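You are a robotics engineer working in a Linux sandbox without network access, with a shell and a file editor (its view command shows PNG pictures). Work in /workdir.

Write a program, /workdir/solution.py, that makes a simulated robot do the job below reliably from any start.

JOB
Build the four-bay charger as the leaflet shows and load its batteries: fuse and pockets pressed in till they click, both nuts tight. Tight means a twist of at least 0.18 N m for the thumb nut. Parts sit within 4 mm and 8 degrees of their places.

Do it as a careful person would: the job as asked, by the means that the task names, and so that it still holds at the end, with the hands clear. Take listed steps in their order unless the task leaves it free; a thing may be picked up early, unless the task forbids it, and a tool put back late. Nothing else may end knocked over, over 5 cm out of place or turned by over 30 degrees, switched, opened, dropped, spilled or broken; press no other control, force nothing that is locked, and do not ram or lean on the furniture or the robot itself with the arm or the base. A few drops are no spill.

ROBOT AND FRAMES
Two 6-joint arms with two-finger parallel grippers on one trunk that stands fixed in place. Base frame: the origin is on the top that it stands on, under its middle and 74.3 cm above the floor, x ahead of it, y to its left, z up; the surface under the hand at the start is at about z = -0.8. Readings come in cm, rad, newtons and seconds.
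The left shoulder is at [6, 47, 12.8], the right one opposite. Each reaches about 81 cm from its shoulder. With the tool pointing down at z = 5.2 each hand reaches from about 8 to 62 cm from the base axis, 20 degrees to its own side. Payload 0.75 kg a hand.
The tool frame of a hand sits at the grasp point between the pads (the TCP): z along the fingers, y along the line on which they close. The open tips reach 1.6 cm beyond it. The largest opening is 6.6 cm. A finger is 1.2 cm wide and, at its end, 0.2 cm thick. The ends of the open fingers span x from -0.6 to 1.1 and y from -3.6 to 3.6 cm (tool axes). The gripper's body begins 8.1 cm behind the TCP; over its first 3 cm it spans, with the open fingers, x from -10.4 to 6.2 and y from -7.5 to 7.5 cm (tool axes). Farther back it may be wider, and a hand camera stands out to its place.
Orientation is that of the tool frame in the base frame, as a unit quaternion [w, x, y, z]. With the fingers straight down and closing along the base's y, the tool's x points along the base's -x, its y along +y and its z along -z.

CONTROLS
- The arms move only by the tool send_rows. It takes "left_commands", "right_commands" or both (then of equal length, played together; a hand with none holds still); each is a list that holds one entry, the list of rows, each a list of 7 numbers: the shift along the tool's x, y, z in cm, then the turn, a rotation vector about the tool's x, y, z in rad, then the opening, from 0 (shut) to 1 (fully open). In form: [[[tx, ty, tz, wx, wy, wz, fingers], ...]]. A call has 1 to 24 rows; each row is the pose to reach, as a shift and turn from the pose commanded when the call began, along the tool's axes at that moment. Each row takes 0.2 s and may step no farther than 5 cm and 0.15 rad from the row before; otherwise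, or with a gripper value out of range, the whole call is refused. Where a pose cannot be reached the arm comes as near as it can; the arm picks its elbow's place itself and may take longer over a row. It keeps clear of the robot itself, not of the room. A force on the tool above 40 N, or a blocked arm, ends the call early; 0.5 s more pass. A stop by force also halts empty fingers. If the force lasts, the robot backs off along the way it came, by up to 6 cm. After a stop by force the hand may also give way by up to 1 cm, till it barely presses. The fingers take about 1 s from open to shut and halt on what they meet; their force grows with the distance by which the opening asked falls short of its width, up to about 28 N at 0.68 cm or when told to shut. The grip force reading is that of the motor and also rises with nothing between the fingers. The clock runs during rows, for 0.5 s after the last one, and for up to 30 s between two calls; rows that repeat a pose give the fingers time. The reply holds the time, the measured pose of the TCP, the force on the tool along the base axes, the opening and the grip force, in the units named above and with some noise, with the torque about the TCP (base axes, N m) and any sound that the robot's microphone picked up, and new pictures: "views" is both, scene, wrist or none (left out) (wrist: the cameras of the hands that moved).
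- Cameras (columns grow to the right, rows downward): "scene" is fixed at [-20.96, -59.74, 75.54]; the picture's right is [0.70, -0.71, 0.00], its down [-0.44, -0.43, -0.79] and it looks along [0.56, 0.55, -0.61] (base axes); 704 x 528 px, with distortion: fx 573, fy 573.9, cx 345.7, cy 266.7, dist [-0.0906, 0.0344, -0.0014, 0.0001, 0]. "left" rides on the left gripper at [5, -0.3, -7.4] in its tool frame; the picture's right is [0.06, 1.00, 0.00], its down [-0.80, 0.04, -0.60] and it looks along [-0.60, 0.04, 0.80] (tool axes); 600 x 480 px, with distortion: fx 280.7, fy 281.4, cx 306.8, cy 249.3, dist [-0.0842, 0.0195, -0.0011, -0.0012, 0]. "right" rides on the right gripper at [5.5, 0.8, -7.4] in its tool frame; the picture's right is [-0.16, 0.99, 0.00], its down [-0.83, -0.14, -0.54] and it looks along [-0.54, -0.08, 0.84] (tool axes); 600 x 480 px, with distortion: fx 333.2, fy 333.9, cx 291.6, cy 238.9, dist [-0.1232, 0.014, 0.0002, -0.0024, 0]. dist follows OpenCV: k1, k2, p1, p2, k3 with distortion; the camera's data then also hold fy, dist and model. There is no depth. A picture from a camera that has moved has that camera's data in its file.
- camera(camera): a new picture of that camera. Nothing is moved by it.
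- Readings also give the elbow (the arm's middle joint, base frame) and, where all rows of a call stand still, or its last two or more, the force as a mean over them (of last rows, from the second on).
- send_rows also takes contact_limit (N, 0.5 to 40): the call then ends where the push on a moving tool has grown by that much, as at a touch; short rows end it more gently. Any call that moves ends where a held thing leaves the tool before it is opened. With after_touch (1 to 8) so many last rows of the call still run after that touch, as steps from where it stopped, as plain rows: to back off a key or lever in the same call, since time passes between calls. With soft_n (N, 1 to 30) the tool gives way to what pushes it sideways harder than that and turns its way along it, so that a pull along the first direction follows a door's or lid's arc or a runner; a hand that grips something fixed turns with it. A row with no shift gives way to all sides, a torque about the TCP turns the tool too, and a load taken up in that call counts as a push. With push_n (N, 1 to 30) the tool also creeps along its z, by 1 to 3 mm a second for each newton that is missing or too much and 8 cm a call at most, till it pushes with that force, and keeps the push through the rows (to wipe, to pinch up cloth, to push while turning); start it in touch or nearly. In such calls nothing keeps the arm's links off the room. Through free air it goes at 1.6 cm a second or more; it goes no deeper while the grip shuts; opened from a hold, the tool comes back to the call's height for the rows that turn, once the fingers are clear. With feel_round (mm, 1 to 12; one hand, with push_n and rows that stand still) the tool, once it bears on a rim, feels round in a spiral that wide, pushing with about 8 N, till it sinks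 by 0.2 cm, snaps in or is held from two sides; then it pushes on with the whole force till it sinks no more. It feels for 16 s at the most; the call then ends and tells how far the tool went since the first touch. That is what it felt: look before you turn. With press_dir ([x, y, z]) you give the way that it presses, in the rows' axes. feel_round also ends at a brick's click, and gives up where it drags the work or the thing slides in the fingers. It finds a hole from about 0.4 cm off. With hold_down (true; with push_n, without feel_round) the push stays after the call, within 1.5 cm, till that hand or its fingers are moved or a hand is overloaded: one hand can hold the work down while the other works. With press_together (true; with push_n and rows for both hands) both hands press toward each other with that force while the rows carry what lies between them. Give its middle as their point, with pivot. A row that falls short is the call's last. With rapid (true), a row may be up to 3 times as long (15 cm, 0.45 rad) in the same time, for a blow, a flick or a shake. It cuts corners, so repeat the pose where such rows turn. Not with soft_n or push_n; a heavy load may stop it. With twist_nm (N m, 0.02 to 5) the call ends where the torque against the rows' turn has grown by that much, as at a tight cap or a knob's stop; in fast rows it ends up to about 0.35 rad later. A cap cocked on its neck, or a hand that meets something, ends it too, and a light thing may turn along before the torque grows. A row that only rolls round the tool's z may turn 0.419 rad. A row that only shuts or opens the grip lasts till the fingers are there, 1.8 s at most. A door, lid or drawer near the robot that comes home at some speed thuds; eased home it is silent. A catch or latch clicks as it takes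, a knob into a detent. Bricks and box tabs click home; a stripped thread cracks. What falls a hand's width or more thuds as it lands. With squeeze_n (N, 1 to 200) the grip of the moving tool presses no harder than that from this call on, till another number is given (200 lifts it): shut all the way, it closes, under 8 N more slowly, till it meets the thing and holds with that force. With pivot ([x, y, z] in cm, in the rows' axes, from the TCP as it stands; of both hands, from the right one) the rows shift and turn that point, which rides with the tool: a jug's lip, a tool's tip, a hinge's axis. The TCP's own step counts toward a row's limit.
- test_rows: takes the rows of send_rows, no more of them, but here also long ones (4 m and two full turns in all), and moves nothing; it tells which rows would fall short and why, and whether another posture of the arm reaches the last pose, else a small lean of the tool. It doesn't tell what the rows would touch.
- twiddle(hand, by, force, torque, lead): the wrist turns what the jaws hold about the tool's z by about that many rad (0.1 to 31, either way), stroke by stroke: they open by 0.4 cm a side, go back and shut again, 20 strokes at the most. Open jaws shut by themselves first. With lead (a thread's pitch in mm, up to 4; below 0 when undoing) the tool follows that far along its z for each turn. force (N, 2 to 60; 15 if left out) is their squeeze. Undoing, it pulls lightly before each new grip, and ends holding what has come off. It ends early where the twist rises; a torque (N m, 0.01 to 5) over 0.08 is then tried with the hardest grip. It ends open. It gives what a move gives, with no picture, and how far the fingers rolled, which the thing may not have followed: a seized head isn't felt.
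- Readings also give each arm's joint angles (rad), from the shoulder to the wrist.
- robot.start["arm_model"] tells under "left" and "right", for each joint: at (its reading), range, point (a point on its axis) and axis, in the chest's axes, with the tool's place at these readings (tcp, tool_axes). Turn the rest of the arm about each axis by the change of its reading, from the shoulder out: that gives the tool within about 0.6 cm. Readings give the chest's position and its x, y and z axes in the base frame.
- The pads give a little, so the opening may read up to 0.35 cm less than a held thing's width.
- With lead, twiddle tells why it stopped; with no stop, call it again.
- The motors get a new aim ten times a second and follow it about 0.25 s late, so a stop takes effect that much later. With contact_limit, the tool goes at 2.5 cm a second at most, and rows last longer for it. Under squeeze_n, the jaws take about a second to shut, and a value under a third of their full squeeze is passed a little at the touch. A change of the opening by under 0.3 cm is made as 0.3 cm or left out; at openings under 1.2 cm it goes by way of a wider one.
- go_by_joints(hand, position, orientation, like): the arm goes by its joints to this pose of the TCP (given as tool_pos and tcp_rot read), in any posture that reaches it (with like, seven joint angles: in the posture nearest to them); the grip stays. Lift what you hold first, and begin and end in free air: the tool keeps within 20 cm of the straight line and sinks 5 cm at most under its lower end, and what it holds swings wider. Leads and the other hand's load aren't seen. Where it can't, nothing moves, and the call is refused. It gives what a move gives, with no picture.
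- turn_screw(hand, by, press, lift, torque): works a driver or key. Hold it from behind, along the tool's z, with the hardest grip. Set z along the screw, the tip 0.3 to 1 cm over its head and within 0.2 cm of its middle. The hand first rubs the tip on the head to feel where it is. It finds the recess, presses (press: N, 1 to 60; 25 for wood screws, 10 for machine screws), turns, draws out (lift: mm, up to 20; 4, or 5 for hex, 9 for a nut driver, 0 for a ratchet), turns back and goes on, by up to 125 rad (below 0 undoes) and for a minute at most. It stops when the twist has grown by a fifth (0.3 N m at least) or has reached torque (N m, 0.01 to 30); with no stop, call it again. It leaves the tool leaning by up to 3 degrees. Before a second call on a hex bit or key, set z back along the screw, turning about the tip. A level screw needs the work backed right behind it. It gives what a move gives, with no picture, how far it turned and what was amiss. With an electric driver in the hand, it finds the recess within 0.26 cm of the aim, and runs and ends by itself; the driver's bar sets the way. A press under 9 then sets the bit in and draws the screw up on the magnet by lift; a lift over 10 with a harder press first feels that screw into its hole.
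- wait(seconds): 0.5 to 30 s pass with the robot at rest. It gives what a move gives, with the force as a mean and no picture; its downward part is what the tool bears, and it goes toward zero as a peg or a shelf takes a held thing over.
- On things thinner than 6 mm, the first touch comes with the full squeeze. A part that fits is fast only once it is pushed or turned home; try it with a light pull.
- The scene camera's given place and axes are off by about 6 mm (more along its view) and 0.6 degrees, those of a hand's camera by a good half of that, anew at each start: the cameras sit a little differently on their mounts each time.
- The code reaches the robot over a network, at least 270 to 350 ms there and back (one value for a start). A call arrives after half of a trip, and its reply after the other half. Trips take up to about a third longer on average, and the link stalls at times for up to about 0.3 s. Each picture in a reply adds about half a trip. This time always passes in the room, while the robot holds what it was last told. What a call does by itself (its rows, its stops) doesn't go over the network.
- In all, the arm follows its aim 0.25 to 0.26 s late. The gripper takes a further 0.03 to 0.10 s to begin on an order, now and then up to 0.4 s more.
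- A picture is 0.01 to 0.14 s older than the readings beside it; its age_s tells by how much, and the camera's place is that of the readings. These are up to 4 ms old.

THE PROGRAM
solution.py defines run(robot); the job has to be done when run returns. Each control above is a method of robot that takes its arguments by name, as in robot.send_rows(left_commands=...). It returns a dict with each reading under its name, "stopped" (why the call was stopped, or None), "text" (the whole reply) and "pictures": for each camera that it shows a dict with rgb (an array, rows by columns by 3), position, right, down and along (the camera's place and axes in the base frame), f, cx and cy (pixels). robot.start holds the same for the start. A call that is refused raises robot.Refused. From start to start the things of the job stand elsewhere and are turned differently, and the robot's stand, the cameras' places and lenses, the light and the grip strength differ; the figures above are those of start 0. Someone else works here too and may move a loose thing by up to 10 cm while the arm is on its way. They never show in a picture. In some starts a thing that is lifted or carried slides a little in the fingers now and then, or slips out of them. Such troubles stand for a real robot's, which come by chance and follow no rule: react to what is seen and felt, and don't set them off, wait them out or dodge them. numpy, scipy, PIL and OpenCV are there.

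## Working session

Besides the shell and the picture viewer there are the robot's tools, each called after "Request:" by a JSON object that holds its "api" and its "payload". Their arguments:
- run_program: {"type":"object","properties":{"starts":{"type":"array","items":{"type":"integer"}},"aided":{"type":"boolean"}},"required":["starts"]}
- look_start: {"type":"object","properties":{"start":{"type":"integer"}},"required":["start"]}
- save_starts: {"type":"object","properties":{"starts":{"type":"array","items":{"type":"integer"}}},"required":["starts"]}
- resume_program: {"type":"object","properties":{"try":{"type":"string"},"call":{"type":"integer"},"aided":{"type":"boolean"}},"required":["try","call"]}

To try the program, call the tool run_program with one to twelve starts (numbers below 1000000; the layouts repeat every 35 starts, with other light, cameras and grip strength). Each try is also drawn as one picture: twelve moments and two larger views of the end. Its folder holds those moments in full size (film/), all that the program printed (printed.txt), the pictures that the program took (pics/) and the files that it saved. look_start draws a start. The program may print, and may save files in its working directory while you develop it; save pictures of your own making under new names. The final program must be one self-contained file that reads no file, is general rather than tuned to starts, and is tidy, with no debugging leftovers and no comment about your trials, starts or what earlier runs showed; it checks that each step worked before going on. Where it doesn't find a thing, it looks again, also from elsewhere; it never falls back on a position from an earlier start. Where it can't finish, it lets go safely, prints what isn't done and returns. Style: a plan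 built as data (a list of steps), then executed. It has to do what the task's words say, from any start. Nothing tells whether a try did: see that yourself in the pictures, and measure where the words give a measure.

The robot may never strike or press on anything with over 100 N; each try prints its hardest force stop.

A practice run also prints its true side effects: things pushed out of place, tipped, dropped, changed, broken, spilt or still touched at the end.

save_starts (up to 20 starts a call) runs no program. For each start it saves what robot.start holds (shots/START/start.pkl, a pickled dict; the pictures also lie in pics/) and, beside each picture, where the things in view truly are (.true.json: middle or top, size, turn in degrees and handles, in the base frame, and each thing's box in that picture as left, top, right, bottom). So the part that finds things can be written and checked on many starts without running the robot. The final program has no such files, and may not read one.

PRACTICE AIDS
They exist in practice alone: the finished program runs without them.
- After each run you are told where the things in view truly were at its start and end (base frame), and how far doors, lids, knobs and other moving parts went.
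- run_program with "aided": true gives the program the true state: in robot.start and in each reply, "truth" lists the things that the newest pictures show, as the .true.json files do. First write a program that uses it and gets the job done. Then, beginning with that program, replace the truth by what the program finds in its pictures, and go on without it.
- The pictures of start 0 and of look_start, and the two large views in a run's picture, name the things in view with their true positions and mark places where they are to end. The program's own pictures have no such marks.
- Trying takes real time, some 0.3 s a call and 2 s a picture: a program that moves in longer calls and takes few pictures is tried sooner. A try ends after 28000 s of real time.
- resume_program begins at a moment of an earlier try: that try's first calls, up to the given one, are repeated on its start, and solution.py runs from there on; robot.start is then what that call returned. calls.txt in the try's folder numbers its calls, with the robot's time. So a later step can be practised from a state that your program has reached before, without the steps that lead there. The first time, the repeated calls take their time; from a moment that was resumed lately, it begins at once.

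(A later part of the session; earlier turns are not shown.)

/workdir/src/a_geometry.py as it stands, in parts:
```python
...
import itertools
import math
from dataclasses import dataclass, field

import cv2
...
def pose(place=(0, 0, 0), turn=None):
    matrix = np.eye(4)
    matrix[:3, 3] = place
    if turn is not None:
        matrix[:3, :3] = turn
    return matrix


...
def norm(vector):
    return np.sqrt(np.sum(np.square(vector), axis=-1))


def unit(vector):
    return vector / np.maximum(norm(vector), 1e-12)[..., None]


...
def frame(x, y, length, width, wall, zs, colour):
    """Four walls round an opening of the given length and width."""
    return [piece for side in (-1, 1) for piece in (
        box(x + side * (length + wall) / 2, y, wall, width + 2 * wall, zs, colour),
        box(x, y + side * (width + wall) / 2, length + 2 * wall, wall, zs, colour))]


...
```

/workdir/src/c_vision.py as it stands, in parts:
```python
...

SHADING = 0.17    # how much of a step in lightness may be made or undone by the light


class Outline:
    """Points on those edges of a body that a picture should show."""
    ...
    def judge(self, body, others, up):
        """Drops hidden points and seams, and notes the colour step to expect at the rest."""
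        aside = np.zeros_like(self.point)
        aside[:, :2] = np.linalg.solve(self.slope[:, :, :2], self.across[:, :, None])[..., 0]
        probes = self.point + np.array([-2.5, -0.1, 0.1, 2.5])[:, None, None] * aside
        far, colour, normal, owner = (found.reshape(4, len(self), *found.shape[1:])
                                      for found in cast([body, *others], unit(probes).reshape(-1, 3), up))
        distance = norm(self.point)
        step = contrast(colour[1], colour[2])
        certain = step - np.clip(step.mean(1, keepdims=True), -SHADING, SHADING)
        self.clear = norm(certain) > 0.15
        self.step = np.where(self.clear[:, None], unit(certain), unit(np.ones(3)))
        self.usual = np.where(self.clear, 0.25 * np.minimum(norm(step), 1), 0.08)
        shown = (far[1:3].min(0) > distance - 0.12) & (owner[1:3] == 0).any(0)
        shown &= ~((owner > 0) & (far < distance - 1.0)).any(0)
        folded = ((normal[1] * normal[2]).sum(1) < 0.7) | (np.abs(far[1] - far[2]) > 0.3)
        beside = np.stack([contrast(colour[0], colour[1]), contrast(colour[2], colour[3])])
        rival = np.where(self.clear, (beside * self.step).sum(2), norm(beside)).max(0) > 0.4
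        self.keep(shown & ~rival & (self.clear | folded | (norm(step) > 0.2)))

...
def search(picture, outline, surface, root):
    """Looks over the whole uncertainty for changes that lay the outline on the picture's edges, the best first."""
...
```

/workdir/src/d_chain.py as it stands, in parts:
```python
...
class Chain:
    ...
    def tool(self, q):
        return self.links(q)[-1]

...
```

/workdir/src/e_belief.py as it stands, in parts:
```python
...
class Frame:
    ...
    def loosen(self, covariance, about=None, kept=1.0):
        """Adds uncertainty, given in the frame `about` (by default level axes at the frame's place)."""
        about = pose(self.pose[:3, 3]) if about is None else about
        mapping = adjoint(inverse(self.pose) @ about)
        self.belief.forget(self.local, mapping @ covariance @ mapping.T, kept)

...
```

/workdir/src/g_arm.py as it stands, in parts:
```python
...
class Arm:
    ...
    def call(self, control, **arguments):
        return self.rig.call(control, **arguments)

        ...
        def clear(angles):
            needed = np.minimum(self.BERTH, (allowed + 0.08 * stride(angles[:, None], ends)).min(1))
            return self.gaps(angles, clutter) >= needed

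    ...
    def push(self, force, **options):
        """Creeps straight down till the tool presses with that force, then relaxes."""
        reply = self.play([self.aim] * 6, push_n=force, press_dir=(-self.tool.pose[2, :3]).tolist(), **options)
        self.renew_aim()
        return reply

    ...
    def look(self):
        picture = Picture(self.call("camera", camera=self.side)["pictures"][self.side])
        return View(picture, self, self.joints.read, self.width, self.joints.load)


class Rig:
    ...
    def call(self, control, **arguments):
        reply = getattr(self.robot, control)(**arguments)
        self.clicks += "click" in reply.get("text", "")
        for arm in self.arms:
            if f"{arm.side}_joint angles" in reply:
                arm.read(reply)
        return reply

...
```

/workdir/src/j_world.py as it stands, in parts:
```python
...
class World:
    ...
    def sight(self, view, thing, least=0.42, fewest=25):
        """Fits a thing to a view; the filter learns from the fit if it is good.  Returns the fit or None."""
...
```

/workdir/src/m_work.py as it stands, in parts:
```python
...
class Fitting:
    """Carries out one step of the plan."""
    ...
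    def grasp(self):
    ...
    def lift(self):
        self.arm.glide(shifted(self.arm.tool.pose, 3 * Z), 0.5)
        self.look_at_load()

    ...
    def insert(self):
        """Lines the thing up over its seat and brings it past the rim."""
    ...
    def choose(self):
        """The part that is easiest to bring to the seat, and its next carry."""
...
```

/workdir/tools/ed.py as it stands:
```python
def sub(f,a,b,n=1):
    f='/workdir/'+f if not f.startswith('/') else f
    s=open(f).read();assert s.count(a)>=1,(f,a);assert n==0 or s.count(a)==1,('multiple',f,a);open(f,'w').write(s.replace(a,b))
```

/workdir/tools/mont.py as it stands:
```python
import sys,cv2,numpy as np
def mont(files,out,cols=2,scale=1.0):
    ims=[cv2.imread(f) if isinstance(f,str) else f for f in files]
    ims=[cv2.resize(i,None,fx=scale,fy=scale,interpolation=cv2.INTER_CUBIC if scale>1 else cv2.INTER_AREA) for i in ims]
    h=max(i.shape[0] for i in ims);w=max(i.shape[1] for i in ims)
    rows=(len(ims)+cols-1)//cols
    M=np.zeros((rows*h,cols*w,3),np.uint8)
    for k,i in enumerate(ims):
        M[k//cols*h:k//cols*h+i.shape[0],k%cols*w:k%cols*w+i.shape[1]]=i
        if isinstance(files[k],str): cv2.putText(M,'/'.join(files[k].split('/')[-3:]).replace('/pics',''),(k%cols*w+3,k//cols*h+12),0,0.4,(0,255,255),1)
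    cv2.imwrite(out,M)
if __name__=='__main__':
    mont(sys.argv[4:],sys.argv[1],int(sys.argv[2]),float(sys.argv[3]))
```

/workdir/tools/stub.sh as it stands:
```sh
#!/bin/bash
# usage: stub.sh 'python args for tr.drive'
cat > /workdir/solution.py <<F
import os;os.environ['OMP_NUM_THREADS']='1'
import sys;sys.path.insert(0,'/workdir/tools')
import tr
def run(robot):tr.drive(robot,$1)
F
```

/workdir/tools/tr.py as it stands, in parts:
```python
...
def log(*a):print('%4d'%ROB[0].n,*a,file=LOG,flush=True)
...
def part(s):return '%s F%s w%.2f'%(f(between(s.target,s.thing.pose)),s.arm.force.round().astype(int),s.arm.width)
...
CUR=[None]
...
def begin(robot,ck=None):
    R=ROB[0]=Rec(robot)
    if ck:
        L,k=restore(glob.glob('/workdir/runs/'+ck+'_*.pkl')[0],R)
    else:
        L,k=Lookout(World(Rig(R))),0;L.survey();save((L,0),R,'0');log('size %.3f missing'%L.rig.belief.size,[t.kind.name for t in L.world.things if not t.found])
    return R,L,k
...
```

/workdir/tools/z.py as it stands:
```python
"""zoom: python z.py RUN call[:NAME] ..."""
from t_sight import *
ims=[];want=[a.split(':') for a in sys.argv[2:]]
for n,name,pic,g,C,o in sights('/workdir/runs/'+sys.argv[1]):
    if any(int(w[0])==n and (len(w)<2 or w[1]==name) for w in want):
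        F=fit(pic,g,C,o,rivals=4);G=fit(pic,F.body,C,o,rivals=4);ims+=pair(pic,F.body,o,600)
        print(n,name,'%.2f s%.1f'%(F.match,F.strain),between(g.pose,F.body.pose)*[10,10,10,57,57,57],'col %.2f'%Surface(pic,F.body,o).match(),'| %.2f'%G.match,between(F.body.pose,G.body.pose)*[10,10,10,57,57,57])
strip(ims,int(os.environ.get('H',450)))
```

```bash
cd /workdir && cut -c1-190 runs/019_start10/log.txt; python tools/mont.py tmp/a.png 4 0.8 runs/019_start10/o_03[1-9]*; cat tmp/det.txt
```

```text
 294 STEP 7
 294 CARRY fuse right via [ 18. -16.] from [ 30. -16.] tilt 45 45 w3.55 cost 11.5
 297    sight fuse ok 0.68 n207 s1.4 [ 0.5 -2.8  0.8  0.2  0.  -0.2] T[-2 -2 -5] t90
 300   grasp [-0.2 -0.  -0.1  0.  -0.8 -0. ] w3.42
 302    sight fuse ok 0.57 n253 s0.8 [-0.7 -0.9  0.2  0.3 -0.5 -0.5] T[-3 -1 -3] t90
 305    sight fuse ok 0.61 n247 s0.9 [ 0.7  0.5  0.   0.  -0.   3.8] T[ 0 -2 -4] t89
 308    dip 0.17 [-3.   0.8  1.6 -0.5 -0.1 -0. ] F[ 0  4 10] w3.42
 308   release [-3.   0.8  1.6 -0.5 -0.1 -0. ] F[ 0  4 10] w3.42
 311 CARRY fuse right final from [ 18. -16.] tilt 45 45 w0.88 cost 5.9
 315    sight fuse ok 0.62 n144 s2.7 [ 6.5 -0.2  3.2  0.   0.1 -0.1] T[ 0 -1 -5] t90
 318   grasp [-2.7  0.  -0.1 -0.  -0.6 -0. ] w0.83
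 320    sight fuse ok 0.61 n211 s2.3 [-0.3 -4.2  1.4 -0.6  0.4 -0. ] T[-1  0  0] t90
 323    sight fuse ok 0.64 n227 s0.8 [ 0.2 -0.5  1.1 -1.2 -0.3 -0.2] T[-2 -1 -1] t1
 323    sight chassis ok 0.62 n322 s3.2 [ 0.  -0.6  0.  -0.   0.   0.1] T[ 0  0 -4] t0
 329    settle 5 0.106
 330    sight fuse ok 0.49 n228 s1.1 [ 0.1  0.9  0.1  0.8 -0.1  0. ] T[-1 -1 -2] t3
 330    sight chassis ok 0.58 n313 s1.4 [ 0.2  0.1  0.   0.  -0.  -0. ] T[ 0  0 -4] t0
 333    settle 3 0.039
 334    dip 1.19 [ 0.2 -0.7  8.3  0.3 -0.3  0.1] F[-1  0  5] w0.83
 334   insert [ 0.2 -0.7  8.3  0.3 -0.3  0.1] F[-1  0  5] w0.83
 335    >> send_rows heard: snap
 336    push (12,) {} [-0.2 -0.8  2.8  0.5 -0.8  0.6] F[ 0  0 -1] w0.83
 336   press [-0.2 -0.8  2.8  0.5 -0.8  0.6] F[ 0  0 -1] w0.83
 336   release [-0.2 -0.8  2.8  0.5 -0.8  0.6] F[ 0  0 -1] w0.83
 340    sight chassis ok 0.61 n359 s2.5 [-0.6 -0.3  0.  -0.   0.   0.2] T[ 0  0 -4] t0
 340    sight fuse ok 0.66 n128 s1.2 [-0.4  1.  -0.5  1.6  0.4 -0.3] T[ 0 -1 -2] t2
 340 !! The fuse: it is not home yet.
 340 CARRY fuse right final from [23. -6.] tilt 2 0 w0.88 cost 3.1
 343    sight fuse ok 0.69 n131 s0.9 [ 0.1  0.3 -0.3 -0.3 -0.2 -0.3] T[ 0 -1 -3] t2
 346    dip 0.13 
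 347   grasp [-0.9 -0.   2.2  0.  -0.  -0. ] w0.83
 349    push (30,) {} [ 0.7  1.6 -1.8  2.  -0.2 -0.1] F[-1 -2  1] w0.83
 349   press [ 0.7  1.6 -1.8  2.  -0.2 -0.1] F[-1 -2  1] w0.83
 349   release [ 0.7  1.6 -1.8  2.  -0.2 -0.1] F[-1 -2  1] w0.83
 353    sight chassis ok 0.63 n390 s2.4 [ 0.4  0.6 -0.   0.  -0.  -0.2] T[ 1  0 -4] t0
 353    sight fuse ok 0.70 n137 s1.0 [ 0.  -1.1  1.8 -2.5 -0.5 -0.7] T[ 1 -1 -3] t1
 353 !! The fuse: it is not home yet.
 353 CARRY fuse right final from [23. -7.] tilt 1 0 w0.88 cost 3.1
 355    sight fuse ok 0.68 n129 s1.3 [ 0.1 -0.1  0.3 -0.   0.  -0. ] T[ 0 -1 -3] t1
 358   grasp [-0.3  0.   1.3 -0.   0.   0. ] w0.83
 360    push (30,) {} [ 0.4  0.3 -0.7 -0.2  0.  -0.7] F[-1 -3  0] w0.83
 360   press [ 0.4  0.3 -0.7 -0.2  0.  -0.7] F[-1 -3  0] w0.83
 360   release [ 0.4  0.3 -0.7 -0.2  0.  -0.7] F[-1 -3  0] w0.83
 364    sight chassis ok 0.63 n444 s0.9 [ 0.1 -0.2  0.   0.  -0.  -0. ] T[ 1  0 -4] t0
 364    sight fuse ok 0.75 n103 s0.8 [ 0.4 -0.6  0.6 -0.4 -2.1  1. ] T[ 0 -1 -3] t1
 364 !! The fuse: it is not home yet.
 364 CARRY fuse right final from [23. -7.] tilt 2 0 w0.88 cost 3.1
 366    sight fuse ok 0.69 n130 s1.1 [-0.2  0.1  0.2 -0.1  0.6 -0.6] T[ 0 -1 -3] t1
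 369   grasp [-1.   0.   0.9  0.   0.  -0. ] w0.83
 371    push (30,) {} [-0.3  0.4 -0.2 -0.4 -0.7 -0.3] F[ 0 -1  2] w0.83
 371   press [-0.3  0.4 -0.2 -0.4 -0.7 -0.3] F[ 0 -1  2] w0.83
 371   release [-0.3  0.4 -0.2 -0.4 -0.7 -0.3] F[ 0 -1  2] w0.83
 375    sight chassis ok 0.63 n444 s0.8 [-0. -0.  0.  0. -0. -0.] T[ 0  0 -4] t0
 375    sight fuse ok 0.75 n102 s0.7 [ 0.8 -0.6  0.5 -0.1 -1.6  0.7] T[ 0 -1 -3] t2
 375 !! The fuse: it is not home yet.
 375 CARRY fuse right final from [23. -7.] tilt 2 0 w0.88 cost 3.1
 377    sight fuse ok 0.73 n109 s0.7 [ 0.1  0.1  0.5 -0.1 -0.3  0.1] T[ 0 -1 -3] t2
 380   grasp [-0.3 -0.  -0.6  0.   0.1  0. ] w0.83
 382    push (30,) {} [ 0.3  0.7  0.  -0.3 -2.  -0. ] F[-1  0  0] w0.83
 382   press [ 0.3  0.7  0.  -0.3 -2.  -0. ] F[-1  0  0] w0.83
 382   release [ 0.3  0.7  0.  -0.3 -2.  -0. ] F[-1  0  0] w0.83
 386    sight chassis ok 0.63 n431 s1.4 [ 0.  0. -0. -0.  0.  0.] T[ 1  0 -4] t0
 386    sight fuse ok 0.75 n103 s0.7 [ 0.6 -0.6  0.4 -0.2 -1.5  0.9] T[ 0 -1 -3] t3
 386 !! The fuse: it is not home yet.
 386 CARRY fuse right final from [23. -7.] tilt 3 0 w0.88 cost 3.1
 388    sight fuse ok 0.69 n130 s1.3 [-0.1  0.   0.3 -0.   0.4 -0.6] T[ 0 -1 -3] t3
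 391    dip 0.17 
 392   grasp [-1.1  0.   1.6  0.  -0.2  0. ] w0.83
 394    push (30,) {} [ 0.6  0.1 -0.4 -0.4 -2.6  0.2] F[ 0 -2  4] w0.83
 394   press [ 0.6  0.1 -0.4 -0.4 -2.6  0.2] F[ 0 -2  4] w0.83
 394   release [ 0.6  0.1 -0.4 -0.4 -2.6  0.2] F[ 0 -2  4] w0.83
 398    sight chassis ok 0.62 n421 s1.3 [ 0.1  0.1 -0.   0.  -0.  -0. ] T[ 1  0 -4] t0
 398    sight fuse ok 0.71 n136 s0.4 [ 0.2  0.2  0.6 -0.3 -0.1 -0.7] T[ 0 -1 -3] t3
 398 !! The fuse: it is not home yet.
 398 CARRY fuse right final from [23. -7.] tilt 3 0 w0.88 cost 3.1
 400    sight fuse ok 0.69 n133 s0.8 [-0.1 -0.1  0.   0.1  0.1 -0. ] T[ 0 -1 -3] t3
 403   grasp [-0.4 -0.   3.9 -0.  -0.1 -0. ] w0.83
 405    push (30,) {} [ 0.5  1.  -1.3 -0.4 -2.1 -0.6] F[-1  0  4] w0.83
 405   press [ 0.5  1.  -1.3 -0.4 -2.1 -0.6] F[-1  0  4] w0.83
 405   release [ 0.5  1.  -1.3 -0.4 -2.1 -0.6] F[-1  0  4] w0.83
 409    sight chassis ok 0.63 n440 s1.4 [ 0.1 -0.   0.  -0.   0.   0. ] T[ 1  0 -4] t0
 409    sight fuse ok 0.69 n139 s0.7 [-0.1 -1.1  1.3 -0.3 -0.1 -0.9] T[ 0 -1 -3] t3
 409 !! The fuse: it is not home yet.
 409 CARRY fuse right final from [23. -7.] tilt 2 0 w0.88 cost 3.1
 411    sight fuse ok 0.71 n135 s0.3 [ 0.   0.   0.2 -0.   0.  -0. ] T[ 0 -1 -3] t3
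 414   grasp [ 0.3  0.   2.2  0.   0.  -0. ] w0.83
 416    push (30,) {} [-0.1  0.1 -0.4 -0.4 -1.6 -1.3] F[-1 -1  1] w0.83
 416   press [-0.1  0.1 -0.4 -0.4 -1.6 -1.3] F[-1 -1  1] w0.83
 416   release [-0.1  0.1 -0.4 -0.4 -1.6 -1.3] F[-1 -1  1] w0.83
 420    sight chassis ok 0.63 n444 s0.6 [ 0.  0. -0.  0. -0. -0.] T[ 1  0 -4] t0
 420    sight fuse ok 0.75 n99 s0.8 [ 0.8 -0.2  0.2 -0.4 -1.6  1.2] T[ 0 -1 -3] t2
 420 !! The fuse: it is not home yet.
 420 CARRY fuse right final from [23. -7.] tilt 3 0 w0.88 cost 3.1
 422    sight fuse ok 0.68 n130 s1.5 [-0.1  0.   0.4  0.1  0.5 -0.5] T[ 0 -1 -3] t2
 425   grasp [-0.8  0.   1.1 -0.  -0.   0. ] w0.83
 427    push (30,) {} [ 0.2  0.9 -0.8 -0.5 -2.1 -0.9] F[-1 -3  1] w0.83
 427   press [ 0.2  0.9 -0.8 -0.5 -2.1 -0.9] F[-1 -3  1] w0.83
 427   release [ 0.2  0.9 -0.8 -0.5 -2.1 -0.9] F[-1 -3  1] w0.83
 431    sight chassis ok 0.62 n444 s1.9 [-0.  0. -0.  0. -0. -0.] T[ 1 -1 -4] t0
 431    sight fuse ok 0.71 n134 s0.7 [-0.  -1.   1.4 -0.2 -0.1 -0.7] T[ 0 -1 -3] t3
 431 !! The fuse: it is not home yet.
 431 CARRY fuse right final from [23. -7.] tilt 2 0 w0.88 cost 3.1
 433    sight fuse ok 0.70 n135 s0.5 [-0.   0.1  0.1  0.1  0.2 -0.1] T[ 0 -1 -3] t3
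 436   grasp [ 0.7  0.   0.2 -0.  -0.  -0. ] w0.83
 438    push (30,) {} [ 0.6 -0.2 -1.1 -0.4 -1.7 -1.5] F[0 0 3] w0.83
 438   press [ 0.6 -0.2 -1.1 -0.4 -1.7 -1.5] F[0 0 3] w0.83
 438   release [ 0.6 -0.2 -1.1 -0.4 -1.7 -1.5] F[0 0 3] w0.83
 442    sight chassis ok 0.62 n428 s1.0 [-0.  0. -0.  0. -0. -0.] T[ 1 -1 -4] t0
 442    sight fuse ok 0.71 n135 s0.7 [-0.5  0.2  1.3 -0.2 -0.4 -0.5] T[ 0 -1 -3] t2
 442 !! The fuse: it is not home yet.
 442 CARRY fuse right final from [23. -7.] tilt 2 0 w0.88 cost 3.1
 444    sight fuse ok 0.75 n101 s1.2 [ 0.4  0.   0.  -0.  -0.6  0.7] T[ 0 -1 -3] t2
 447    dip 0.18 
 448   grasp [-1.2  0.   1.   0.   0.1 -0. ] w0.83
 450    push (30,) {} [ 0.6  0.3 -1.4 -0.4 -2.3 -1.2] F[0 0 4] w0.83
 450   press [ 0.6  0.3 -1.4 -0.4 -2.3 -1.2] F[0 0 4] w0.83
 450   release [ 0.6  0.3 -1.4 -0.4 -2.3 -1.2] F[0 0 4] w0.83
 454    sight chassis ok 0.63 n429 s1.8 [-0.   0.1 -0.   0.  -0.  -0. ] T[ 1 -1 -4] t0
 454    sight fuse ok 0.71 n134 s0.6 [-0.5  0.1  1.1 -0.1 -0.  -0.6] T[ 1 -1 -3] t2
 454 !! The fuse: it is not home yet.
0 28s  |cover 72 |pack 62 51 49 43 [21] |pack r 56 |card 51 51 49 42 [21] |card r 54 |power  68 |pocket 64 63 60 52 [28] |fan 58 |capaci 48 [18] |fuse 74 |nut 73 54 [23] |fuse h 73
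1 19s  |cover 75 |pack 66 63 60 55 |pack r 62 |card 58 57 56 53 |card r 59 |power  68 |pocket 69 67 62 60 |fan 69 [11] |capaci 71 |fuse 73 |nut 81 79 [40] |fuse h 71
4 21s  |cover 64 |pack 65 57 57 54 |pack r 54 |card 53 50 50 47 |card r 51 |power  63 |pocket 63 61 60 56 [33] |fan 73 |capaci 61 [28] |fuse 69 |nut 74 46 [21] |fuse h 74
9 20s  |cover 73 |pack 60 51 51 51 |pack r 55 |card 52 50 50 47 |card r 54 |power  70 |pocket 68 63 62 62 [23] |fan 64 |capaci 55 [27] |fuse 72 |nut!! 52 [16] |fuse h 74
10 26s  |cover 64 |pack 55 52 52 45 [18] |pack r 56 |card 55 54 50 47 |card r 41 [21] |power  71 |pocket 60 59 58 54 [30] |fan 57 |capaci 56 [17] |fuse 75 |nut 81 76 |fuse h 66
```

```bash
cd /workdir/tools && python - <<'E'
from ed import sub
sub('src/c_vision.py','''        certain = step - np.clip(step.mean(1, keepdims=True), -SHADING, SHADING)
        self.clear = norm(certain) > 0.15
        self.step = np.where(self.clear[:, None], unit(certain), unit(np.ones(3)))
''','''        self.clear = (norm(step) > 0.45) | (norm(step - step.mean(1, keepdims=True)) > 0.3)
        self.step = np.where(self.clear[:, None], unit(step), unit(np.ones(3)))
''')
sub('src/c_vision.py','''SHADING = 0.17    # how much of a step in lightness may be made or undone by the light


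''','')
sub('src/g_arm.py','''        self.clicks += "click" in reply.get("text", "")
''','''        self.clicks += bool(re.search(r"heard:.*(click|snap)", reply.get("text", "")))
''')
sub('src/a_geometry.py','import math\n','import math\nimport re\n')
E
cat > lg.sh <<'E'
#!/bin/bash
# lg.sh RUN from [to]: compact log
awk -v a=${2:-0} -v b=${3:-99999} '$1>=a && $1<=b' /workdir/runs/$1/log.txt | sed -E 's/ +/ /g; s/\[ /[/g; s/ \]/]/g; s/([0-9])\.([] ])/\1\2/g' | grep -Ev '^ ?[0-9]+ (release|insert|lower|press) ' | cut -c1-${W:-170}
E
chmod +x lg.sh
```

```text
(no output)
```

Request:
{"api": "resume_program", "payload": {"try": "017_start10", "call": 294, "aided": true}}

```text
start 10: the program ran to its end; ended at 831 s after 90 calls; force stops 0; side effects: none; picture: runs/020_start10/film.png
truly, at the start (base frame, cm): charger chassis middle [27.4, 0.4, 3.9], turned -94.0 degrees; power supply middle [42.2, -29.2, 1.8], turned 76.0 degrees; circuit card middle [43.6, 11.5, 2.7], turned 78.0 degrees; circuit card middle [42.6, 9.2, 2.7], turned 77.0 degrees; circuit card middle [41.8, 5.5, 2.7], turned 77.0 degrees; circuit card middle [40.9, 1.8, 2.7], turned 77.0 degrees; cooling fan middle [33.8, 18.5, 2.1], turned 91.0 degrees; capacitor middle [14.9, -2.4, 1.8], turned -179.0 degrees; charger cover middle [43.7, 32.6, 4.0], turned -84.0 degrees; training pack middle [11.7, -30.8, 4.5], turned 103.0 degrees; training pack middle [16.4, -29.7, 4.5], turned 103.0 degrees; training pack middle [21.1, -28.7, 4.5], turned 103.0 degrees; training pack middle [25.8, -27.6, 4.5], turned 103.0 degrees; fuse middle [28.9, -17.0, 0.5], turned 65.0 degrees; thumb nut middle [39.9, -2.9, 0.8], turned 79.0 degrees; thumb nut middle [40.3, -12.6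, 0.8], turned -26.0 degrees
truly, at the end (base frame, cm): charger chassis middle [27.4, 0.4, 3.9], turned -94.0 degrees; power supply middle [31.5, 3.2, 2.6], turned 86.0 degrees; circuit card middle [24.0, 3.6, 2.9], turned 87.0 degrees; circuit card middle [23.7, 0.2, 2.9], turned 87.0 degrees; circuit card middle [23.5, -3.1, 2.9], turned 86.0 degrees; cooling fan middle [31.1, -4.1, 2.9], turned -94.0 degrees; capacitor middle [31.1, -7.1, 2.7], turned 32.0 degrees; charger cover middle [27.4, 0.4, 4.9], turned -94.0 degrees; training pack middle [11.7, -30.8, 4.5], turned 103.0 degrees; training pack middle [16.4, -29.7, 4.5], turned 103.0 degrees; training pack middle [21.1, -28.7, 4.5], turned 103.0 degrees; training pack middle [25.8, -27.6, 4.5], turned 103.0 degrees; fuse middle [23.3, -6.4, 2.6], turned -94.0 degrees; thumb nut middle [39.9, -2.9, 0.8], turned 79.0 degrees; thumb nut middle [40.3, -12.6, 0.8], turned -26.0 degrees; battery pocket middle [12.7, 6.5, 1.2], turned 110.0 degrees
343 The fuse: it is not home yet.
DONE
cpu 7
```

```bash
cd /workdir && tools/lg.sh 020_start10 325 400; ls runs/020_start10/ck*; python tools/mont.py tmp/a.png 4 0.8 $(ls runs/020_start10/o_* | tail -8)
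```

```text
 327 settle 3 0.036
 328 sight fuse ok 0.57 n227 s1.4 [0.1 -0.2 -0.3 -1.4 -0.1 -0.2] T[1 -1 -1] t1
 328 sight chassis ok 0.60 n320 s2.6 [0.2 0.1 0 -0 0 0] T[1 -1 -4] t0
 335 settle 7 0.060
 336 dip 1.59 [-0.9 -1.5 12.6 -0.2 0.1 0.2] F[-1 0 2] w0.83
 337 dip 0.30 [-0.7 -1.5 9.6 0.1 -0.3 0.4] F[-1 -1 4] w0.83
 339 push (12,) {} [0.1 -0.6 4.8 0.5 -0.8 0.8] F[1 0 1] w0.83
 343 sight chassis ok 0.63 n365 s1.7 [-0.3 -1 0 -0 0 0.3] T[0 0 -4] t0
 343 sight fuse ok 0.72 n107 s1.0 [-0.9 0.6 -0.1 0.7 1.4 0.7] T[0 -1 -3] t1
 343 !! The fuse: it is not home yet.
 343 CARRY fuse right final from [23 -6] tilt 2 0 w0.88 cost 3.1
 346 sight fuse ok 0.66 n132 s1.9 [0.5 -0.1 -0.2 -0.6 -0.8 -1.1] T[0 -1 -3] t1
 349 grasp [-0 0 0.2 -0 0.2 0] w0.83
 350 >> send_rows heard: snap
 351 push (30,) {} [-0.3 1.7 -1.6 1.2 0.4 -0] F[0 -2 -1] w0.83
 355 sight chassis ok 0.60 n395 s1.7 [-0.1 0.5 -0 0 -0 -0.1] T[0 0 -4] t0
 355 sight fuse ok 0.66 n132 s0.9 [-0 -1.3 1.8 -1.7 -0.5 -0.8] T[0 -1 -3] t1
 355 check [-0 -0.1 0 -0.5 -0.1 -0.6] F[0 1 -3] w2.53
 355 STEP 8
 355 CARRY cover left final from [44 32] tilt 1 0 w1.29 cost 3.4
 358 sight cover ok 0.67 n295 s0.9 [-1.1 0.9 0.9 -0.1 0.2 0.1] T[3 -1 0] t0
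 361 grasp [0.5 -0 1.4 -0 0.1 -0] w1.42
 363 sight cover ok 0.72 n295 s0.6 [0.3 0.4 0.4 0.1 -0.1 0.2] T[3 0 -1] t0
 366 sight cover ok 0.70 n292 s0.2 [-0.1 0.1 -0.1 0 0.1 -0] T[0 -1 -3] t0
 366 sight chassis FAIL 0.00 n0 s0.0 [0 0 0 0 0 0] T[0 0 -4] t0
 367 settle 0 0.076
 368 sight cover ok 0.70 n293 s0.4 [0.1 -0 0.1 -0 -0.1 -0] T[1 -1 -1] t1
 368 sight chassis FAIL 0.00 n0 s0.0 [0 0 0 0 0 0] T[0 0 -4] t0
 377 settle 9 0.065
 378 dip 1.21 [0.6 -0.3 12.6 0.1 -0 -0.1] F[0 0 0] w1.42
 379 dip 0.30 [-0 -0.7 9 -0.1 0.3 -0.1] F[0 0 -2] w1.42
 384 sight chassis ok 0.53 n27 s1.1 [-0.4 0.9 -0 0 -0 -0.2] T[1 0 -4] t0
 384 sight cover ok 0.60 n278 s0.9 [0.9 -0.3 -1 -0 -0.3 -0.2] T[0 0 -4] t0
 384 check [0.2 -1.1 -0.7 0 -0.2 0.1] F[-1 -2 -3] w3.33
runs/020_start10/ck_8_355.pkl
runs/020_start10/ck_9_384.pkl
```

View /workdir/tmp/a.png

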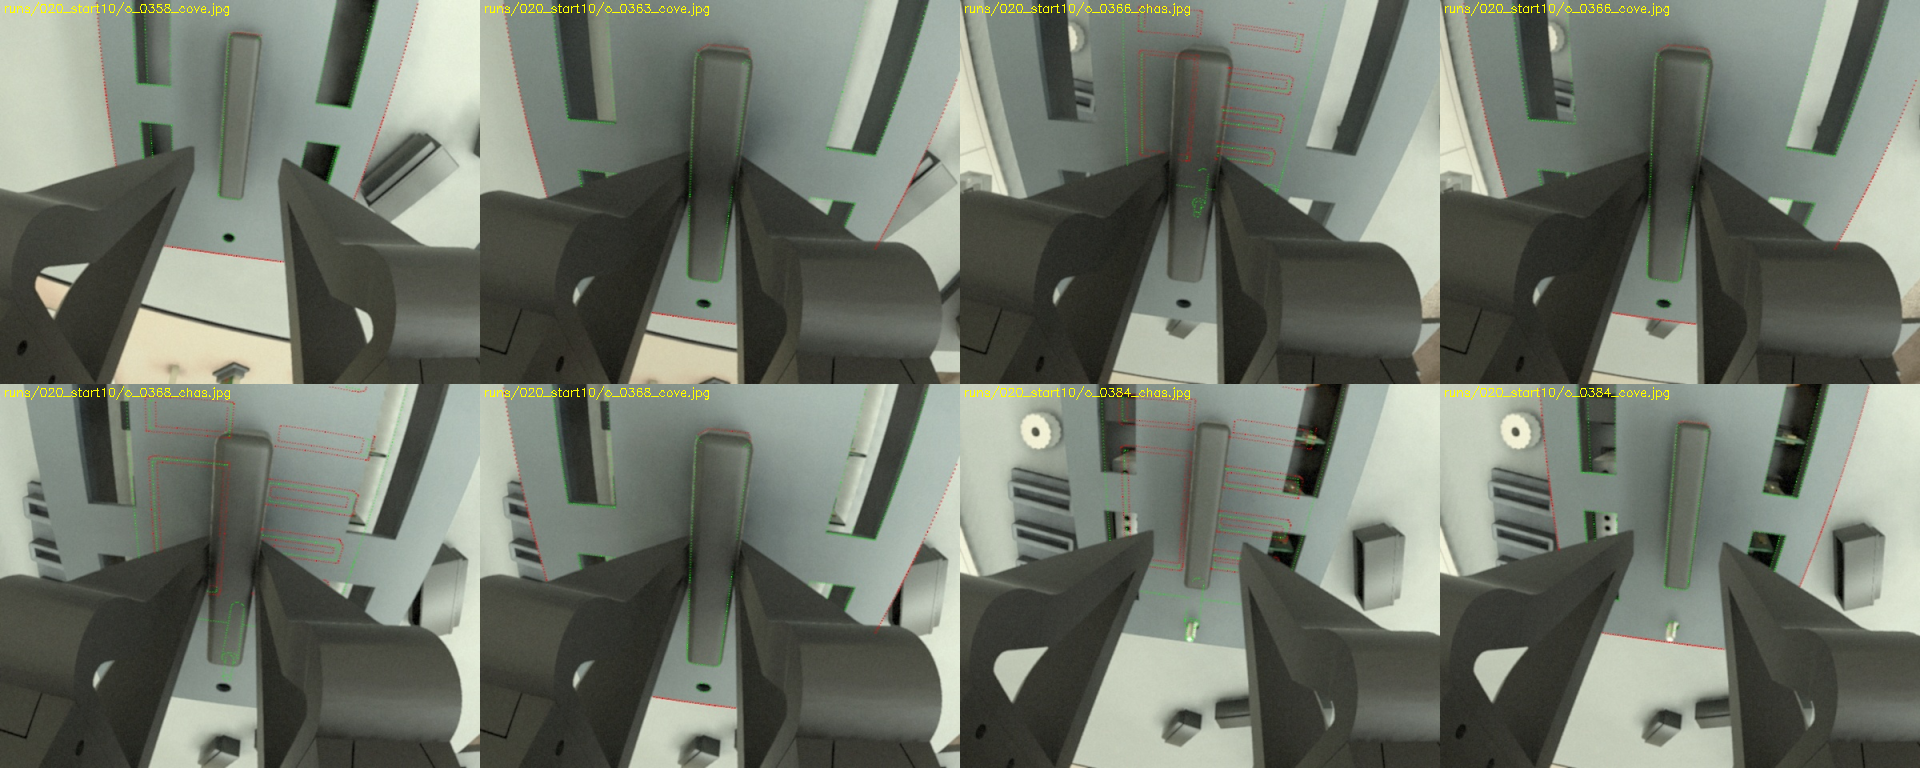

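```bash
cd /workdir && cat > tools/e_nut.py <<'E'
from tr import *
def go(robot):
    R,L,k=begin(robot,'020_start10/ck_9');F=CUR[0]=Fitting(L,PLAN[9]);F.choose();F.grasp();F.lift();a=F.arm
    def T():
        v=a.look();F.world.sight(v,F.world.cover);F.thing.frame.loosen(F.SLIDE,a.tool.pose@pose(PINCH));F.world.sight(v,F.thing)
        log('TRUTH',[(t['name'][-5:],t['centre'],t['foot_top_z'],t['yaw'],t['tilt']) for t in R.last['truth'] if t['name'] in('thumb nut','charger cover') and t['centre'][2]>3],part(F))
    try:F.insert()
    except Trouble as e:log(e)
    T();a.push(6);T()
    for by in (3.1,6.28,6.28,12,20):
        a.call('twiddle',hand=a.side,by=by,force=15,torque=.25,lead=1.5);T()
E
cat > tools/stubx.sh <<'E'
#!/bin/bash
cat > /workdir/solution.py <<F
import os;os.environ['OMP_NUM_THREADS']='1'
import sys;sys.path.insert(0,'/workdir/tools')
import $1
def run(robot):$1.go(robot)
F
E
chmod +x tools/stubx.sh; tools/stubx.sh e_nut
```

```text
(no output)
```

Request:
{"api": "resume_program", "payload": {"try": "020_start10", "call": 384, "aided": true}}

```text
start 10: the program crashed; ended at 840 s after 3 calls; force stops 0; side effects: none; picture: runs/021_start10/film.png
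truly, at the start (base frame, cm): charger chassis middle [27.4, 0.4, 3.9], turned -94.0 degrees; power supply middle [42.2, -29.2, 1.8], turned 76.0 degrees; circuit card middle [43.6, 11.5, 2.7], turned 78.0 degrees; circuit card middle [42.6, 9.2, 2.7], turned 77.0 degrees; circuit card middle [41.8, 5.5, 2.7], turned 77.0 degrees; circuit card middle [40.9, 1.8, 2.7], turned 77.0 degrees; cooling fan middle [33.8, 18.5, 2.1], turned 91.0 degrees; capacitor middle [14.9, -2.4, 1.8], turned -179.0 degrees; charger cover middle [43.7, 32.6, 4.0], turned -84.0 degrees; training pack middle [11.7, -30.8, 4.5], turned 103.0 degrees; training pack middle [16.4, -29.7, 4.5], turned 103.0 degrees; training pack middle [21.1, -28.7, 4.5], turned 103.0 degrees; training pack middle [25.8, -27.6, 4.5], turned 103.0 degrees; fuse middle [28.9, -17.0, 0.5], turned 65.0 degrees; thumb nut middle [39.9, -2.9, 0.8], turned 79.0 degrees; thumb nut middle [40.3, -12.6, 0.8], turned -26.0 degrees
truly, at the end (base frame, cm): charger chassis middle [27.4, 0.4, 3.9], turned -94.0 degrees; power supply middle [31.5, 3.2, 2.6], turned 86.0 degrees; circuit card middle [24.0, 3.6, 2.9], turned 87.0 degrees; circuit card middle [23.7, 0.2, 2.9], turned 87.0 degrees; circuit card middle [23.5, -3.1, 2.9], turned 86.0 degrees; cooling fan middle [31.1, -4.1, 2.9], turned -94.0 degrees; capacitor middle [31.1, -7.1, 2.7], turned 32.0 degrees; charger cover middle [27.4, 0.4, 4.9], turned -94.0 degrees; training pack middle [11.7, -30.8, 4.5], turned 103.0 degrees; training pack middle [16.4, -29.7, 4.5], turned 103.0 degrees; training pack middle [21.1, -28.7, 4.5], turned 103.0 degrees; training pack middle [25.8, -27.6, 4.5], turned 103.0 degrees; fuse middle [23.3, -6.4, 2.6], turned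 -94.0 degrees; thumb nut middle [39.9, -2.9, 0.8], turned 79.0 degrees; thumb nut middle [37.7, -7.0, 0.8], turned -27.0 degrees; battery pocket middle [12.7, 6.5, 1.2], turned 110.0 degrees
Traceback (most recent call last):
  File "solution.py", line 4, in run
    def run(robot):e_nut.go(robot)
                   ~~~~~~~~^^^^^^^
  File "/workdir/tools/e_nut.py", line 3, in go
    R,L,k=begin(robot,'020_start10/ck_9');F=CUR[0]=Fitting(L,PLAN[9]);F.choose();F.grasp();F.lift();a=F.arm
                                                                                 ~~~~~~~^^
  File "/workdir/tools/tr.py", line 11, in w
    r=g(s,*a,**k)
  File "/workdir/src/m_work.py", line 103, in grasp
    raise Trouble("it is not where it was")
dev.Trouble: it is not where it was
```

```bash
cd /workdir && W=420 tools/lg.sh 021_start10; python tools/mont.py tmp/a.png 4 0.8 $(ls runs/021_start10/o_*nut* | head -12)
```

```text
 384 CARRY nut right final from [41 -13] tilt 15 15 w2.45 cost 4.1
 387 sight nut FAIL 0.00 n182 s0.3 [0 0 0 0 0 0] T[28 -59 -3] t0
```

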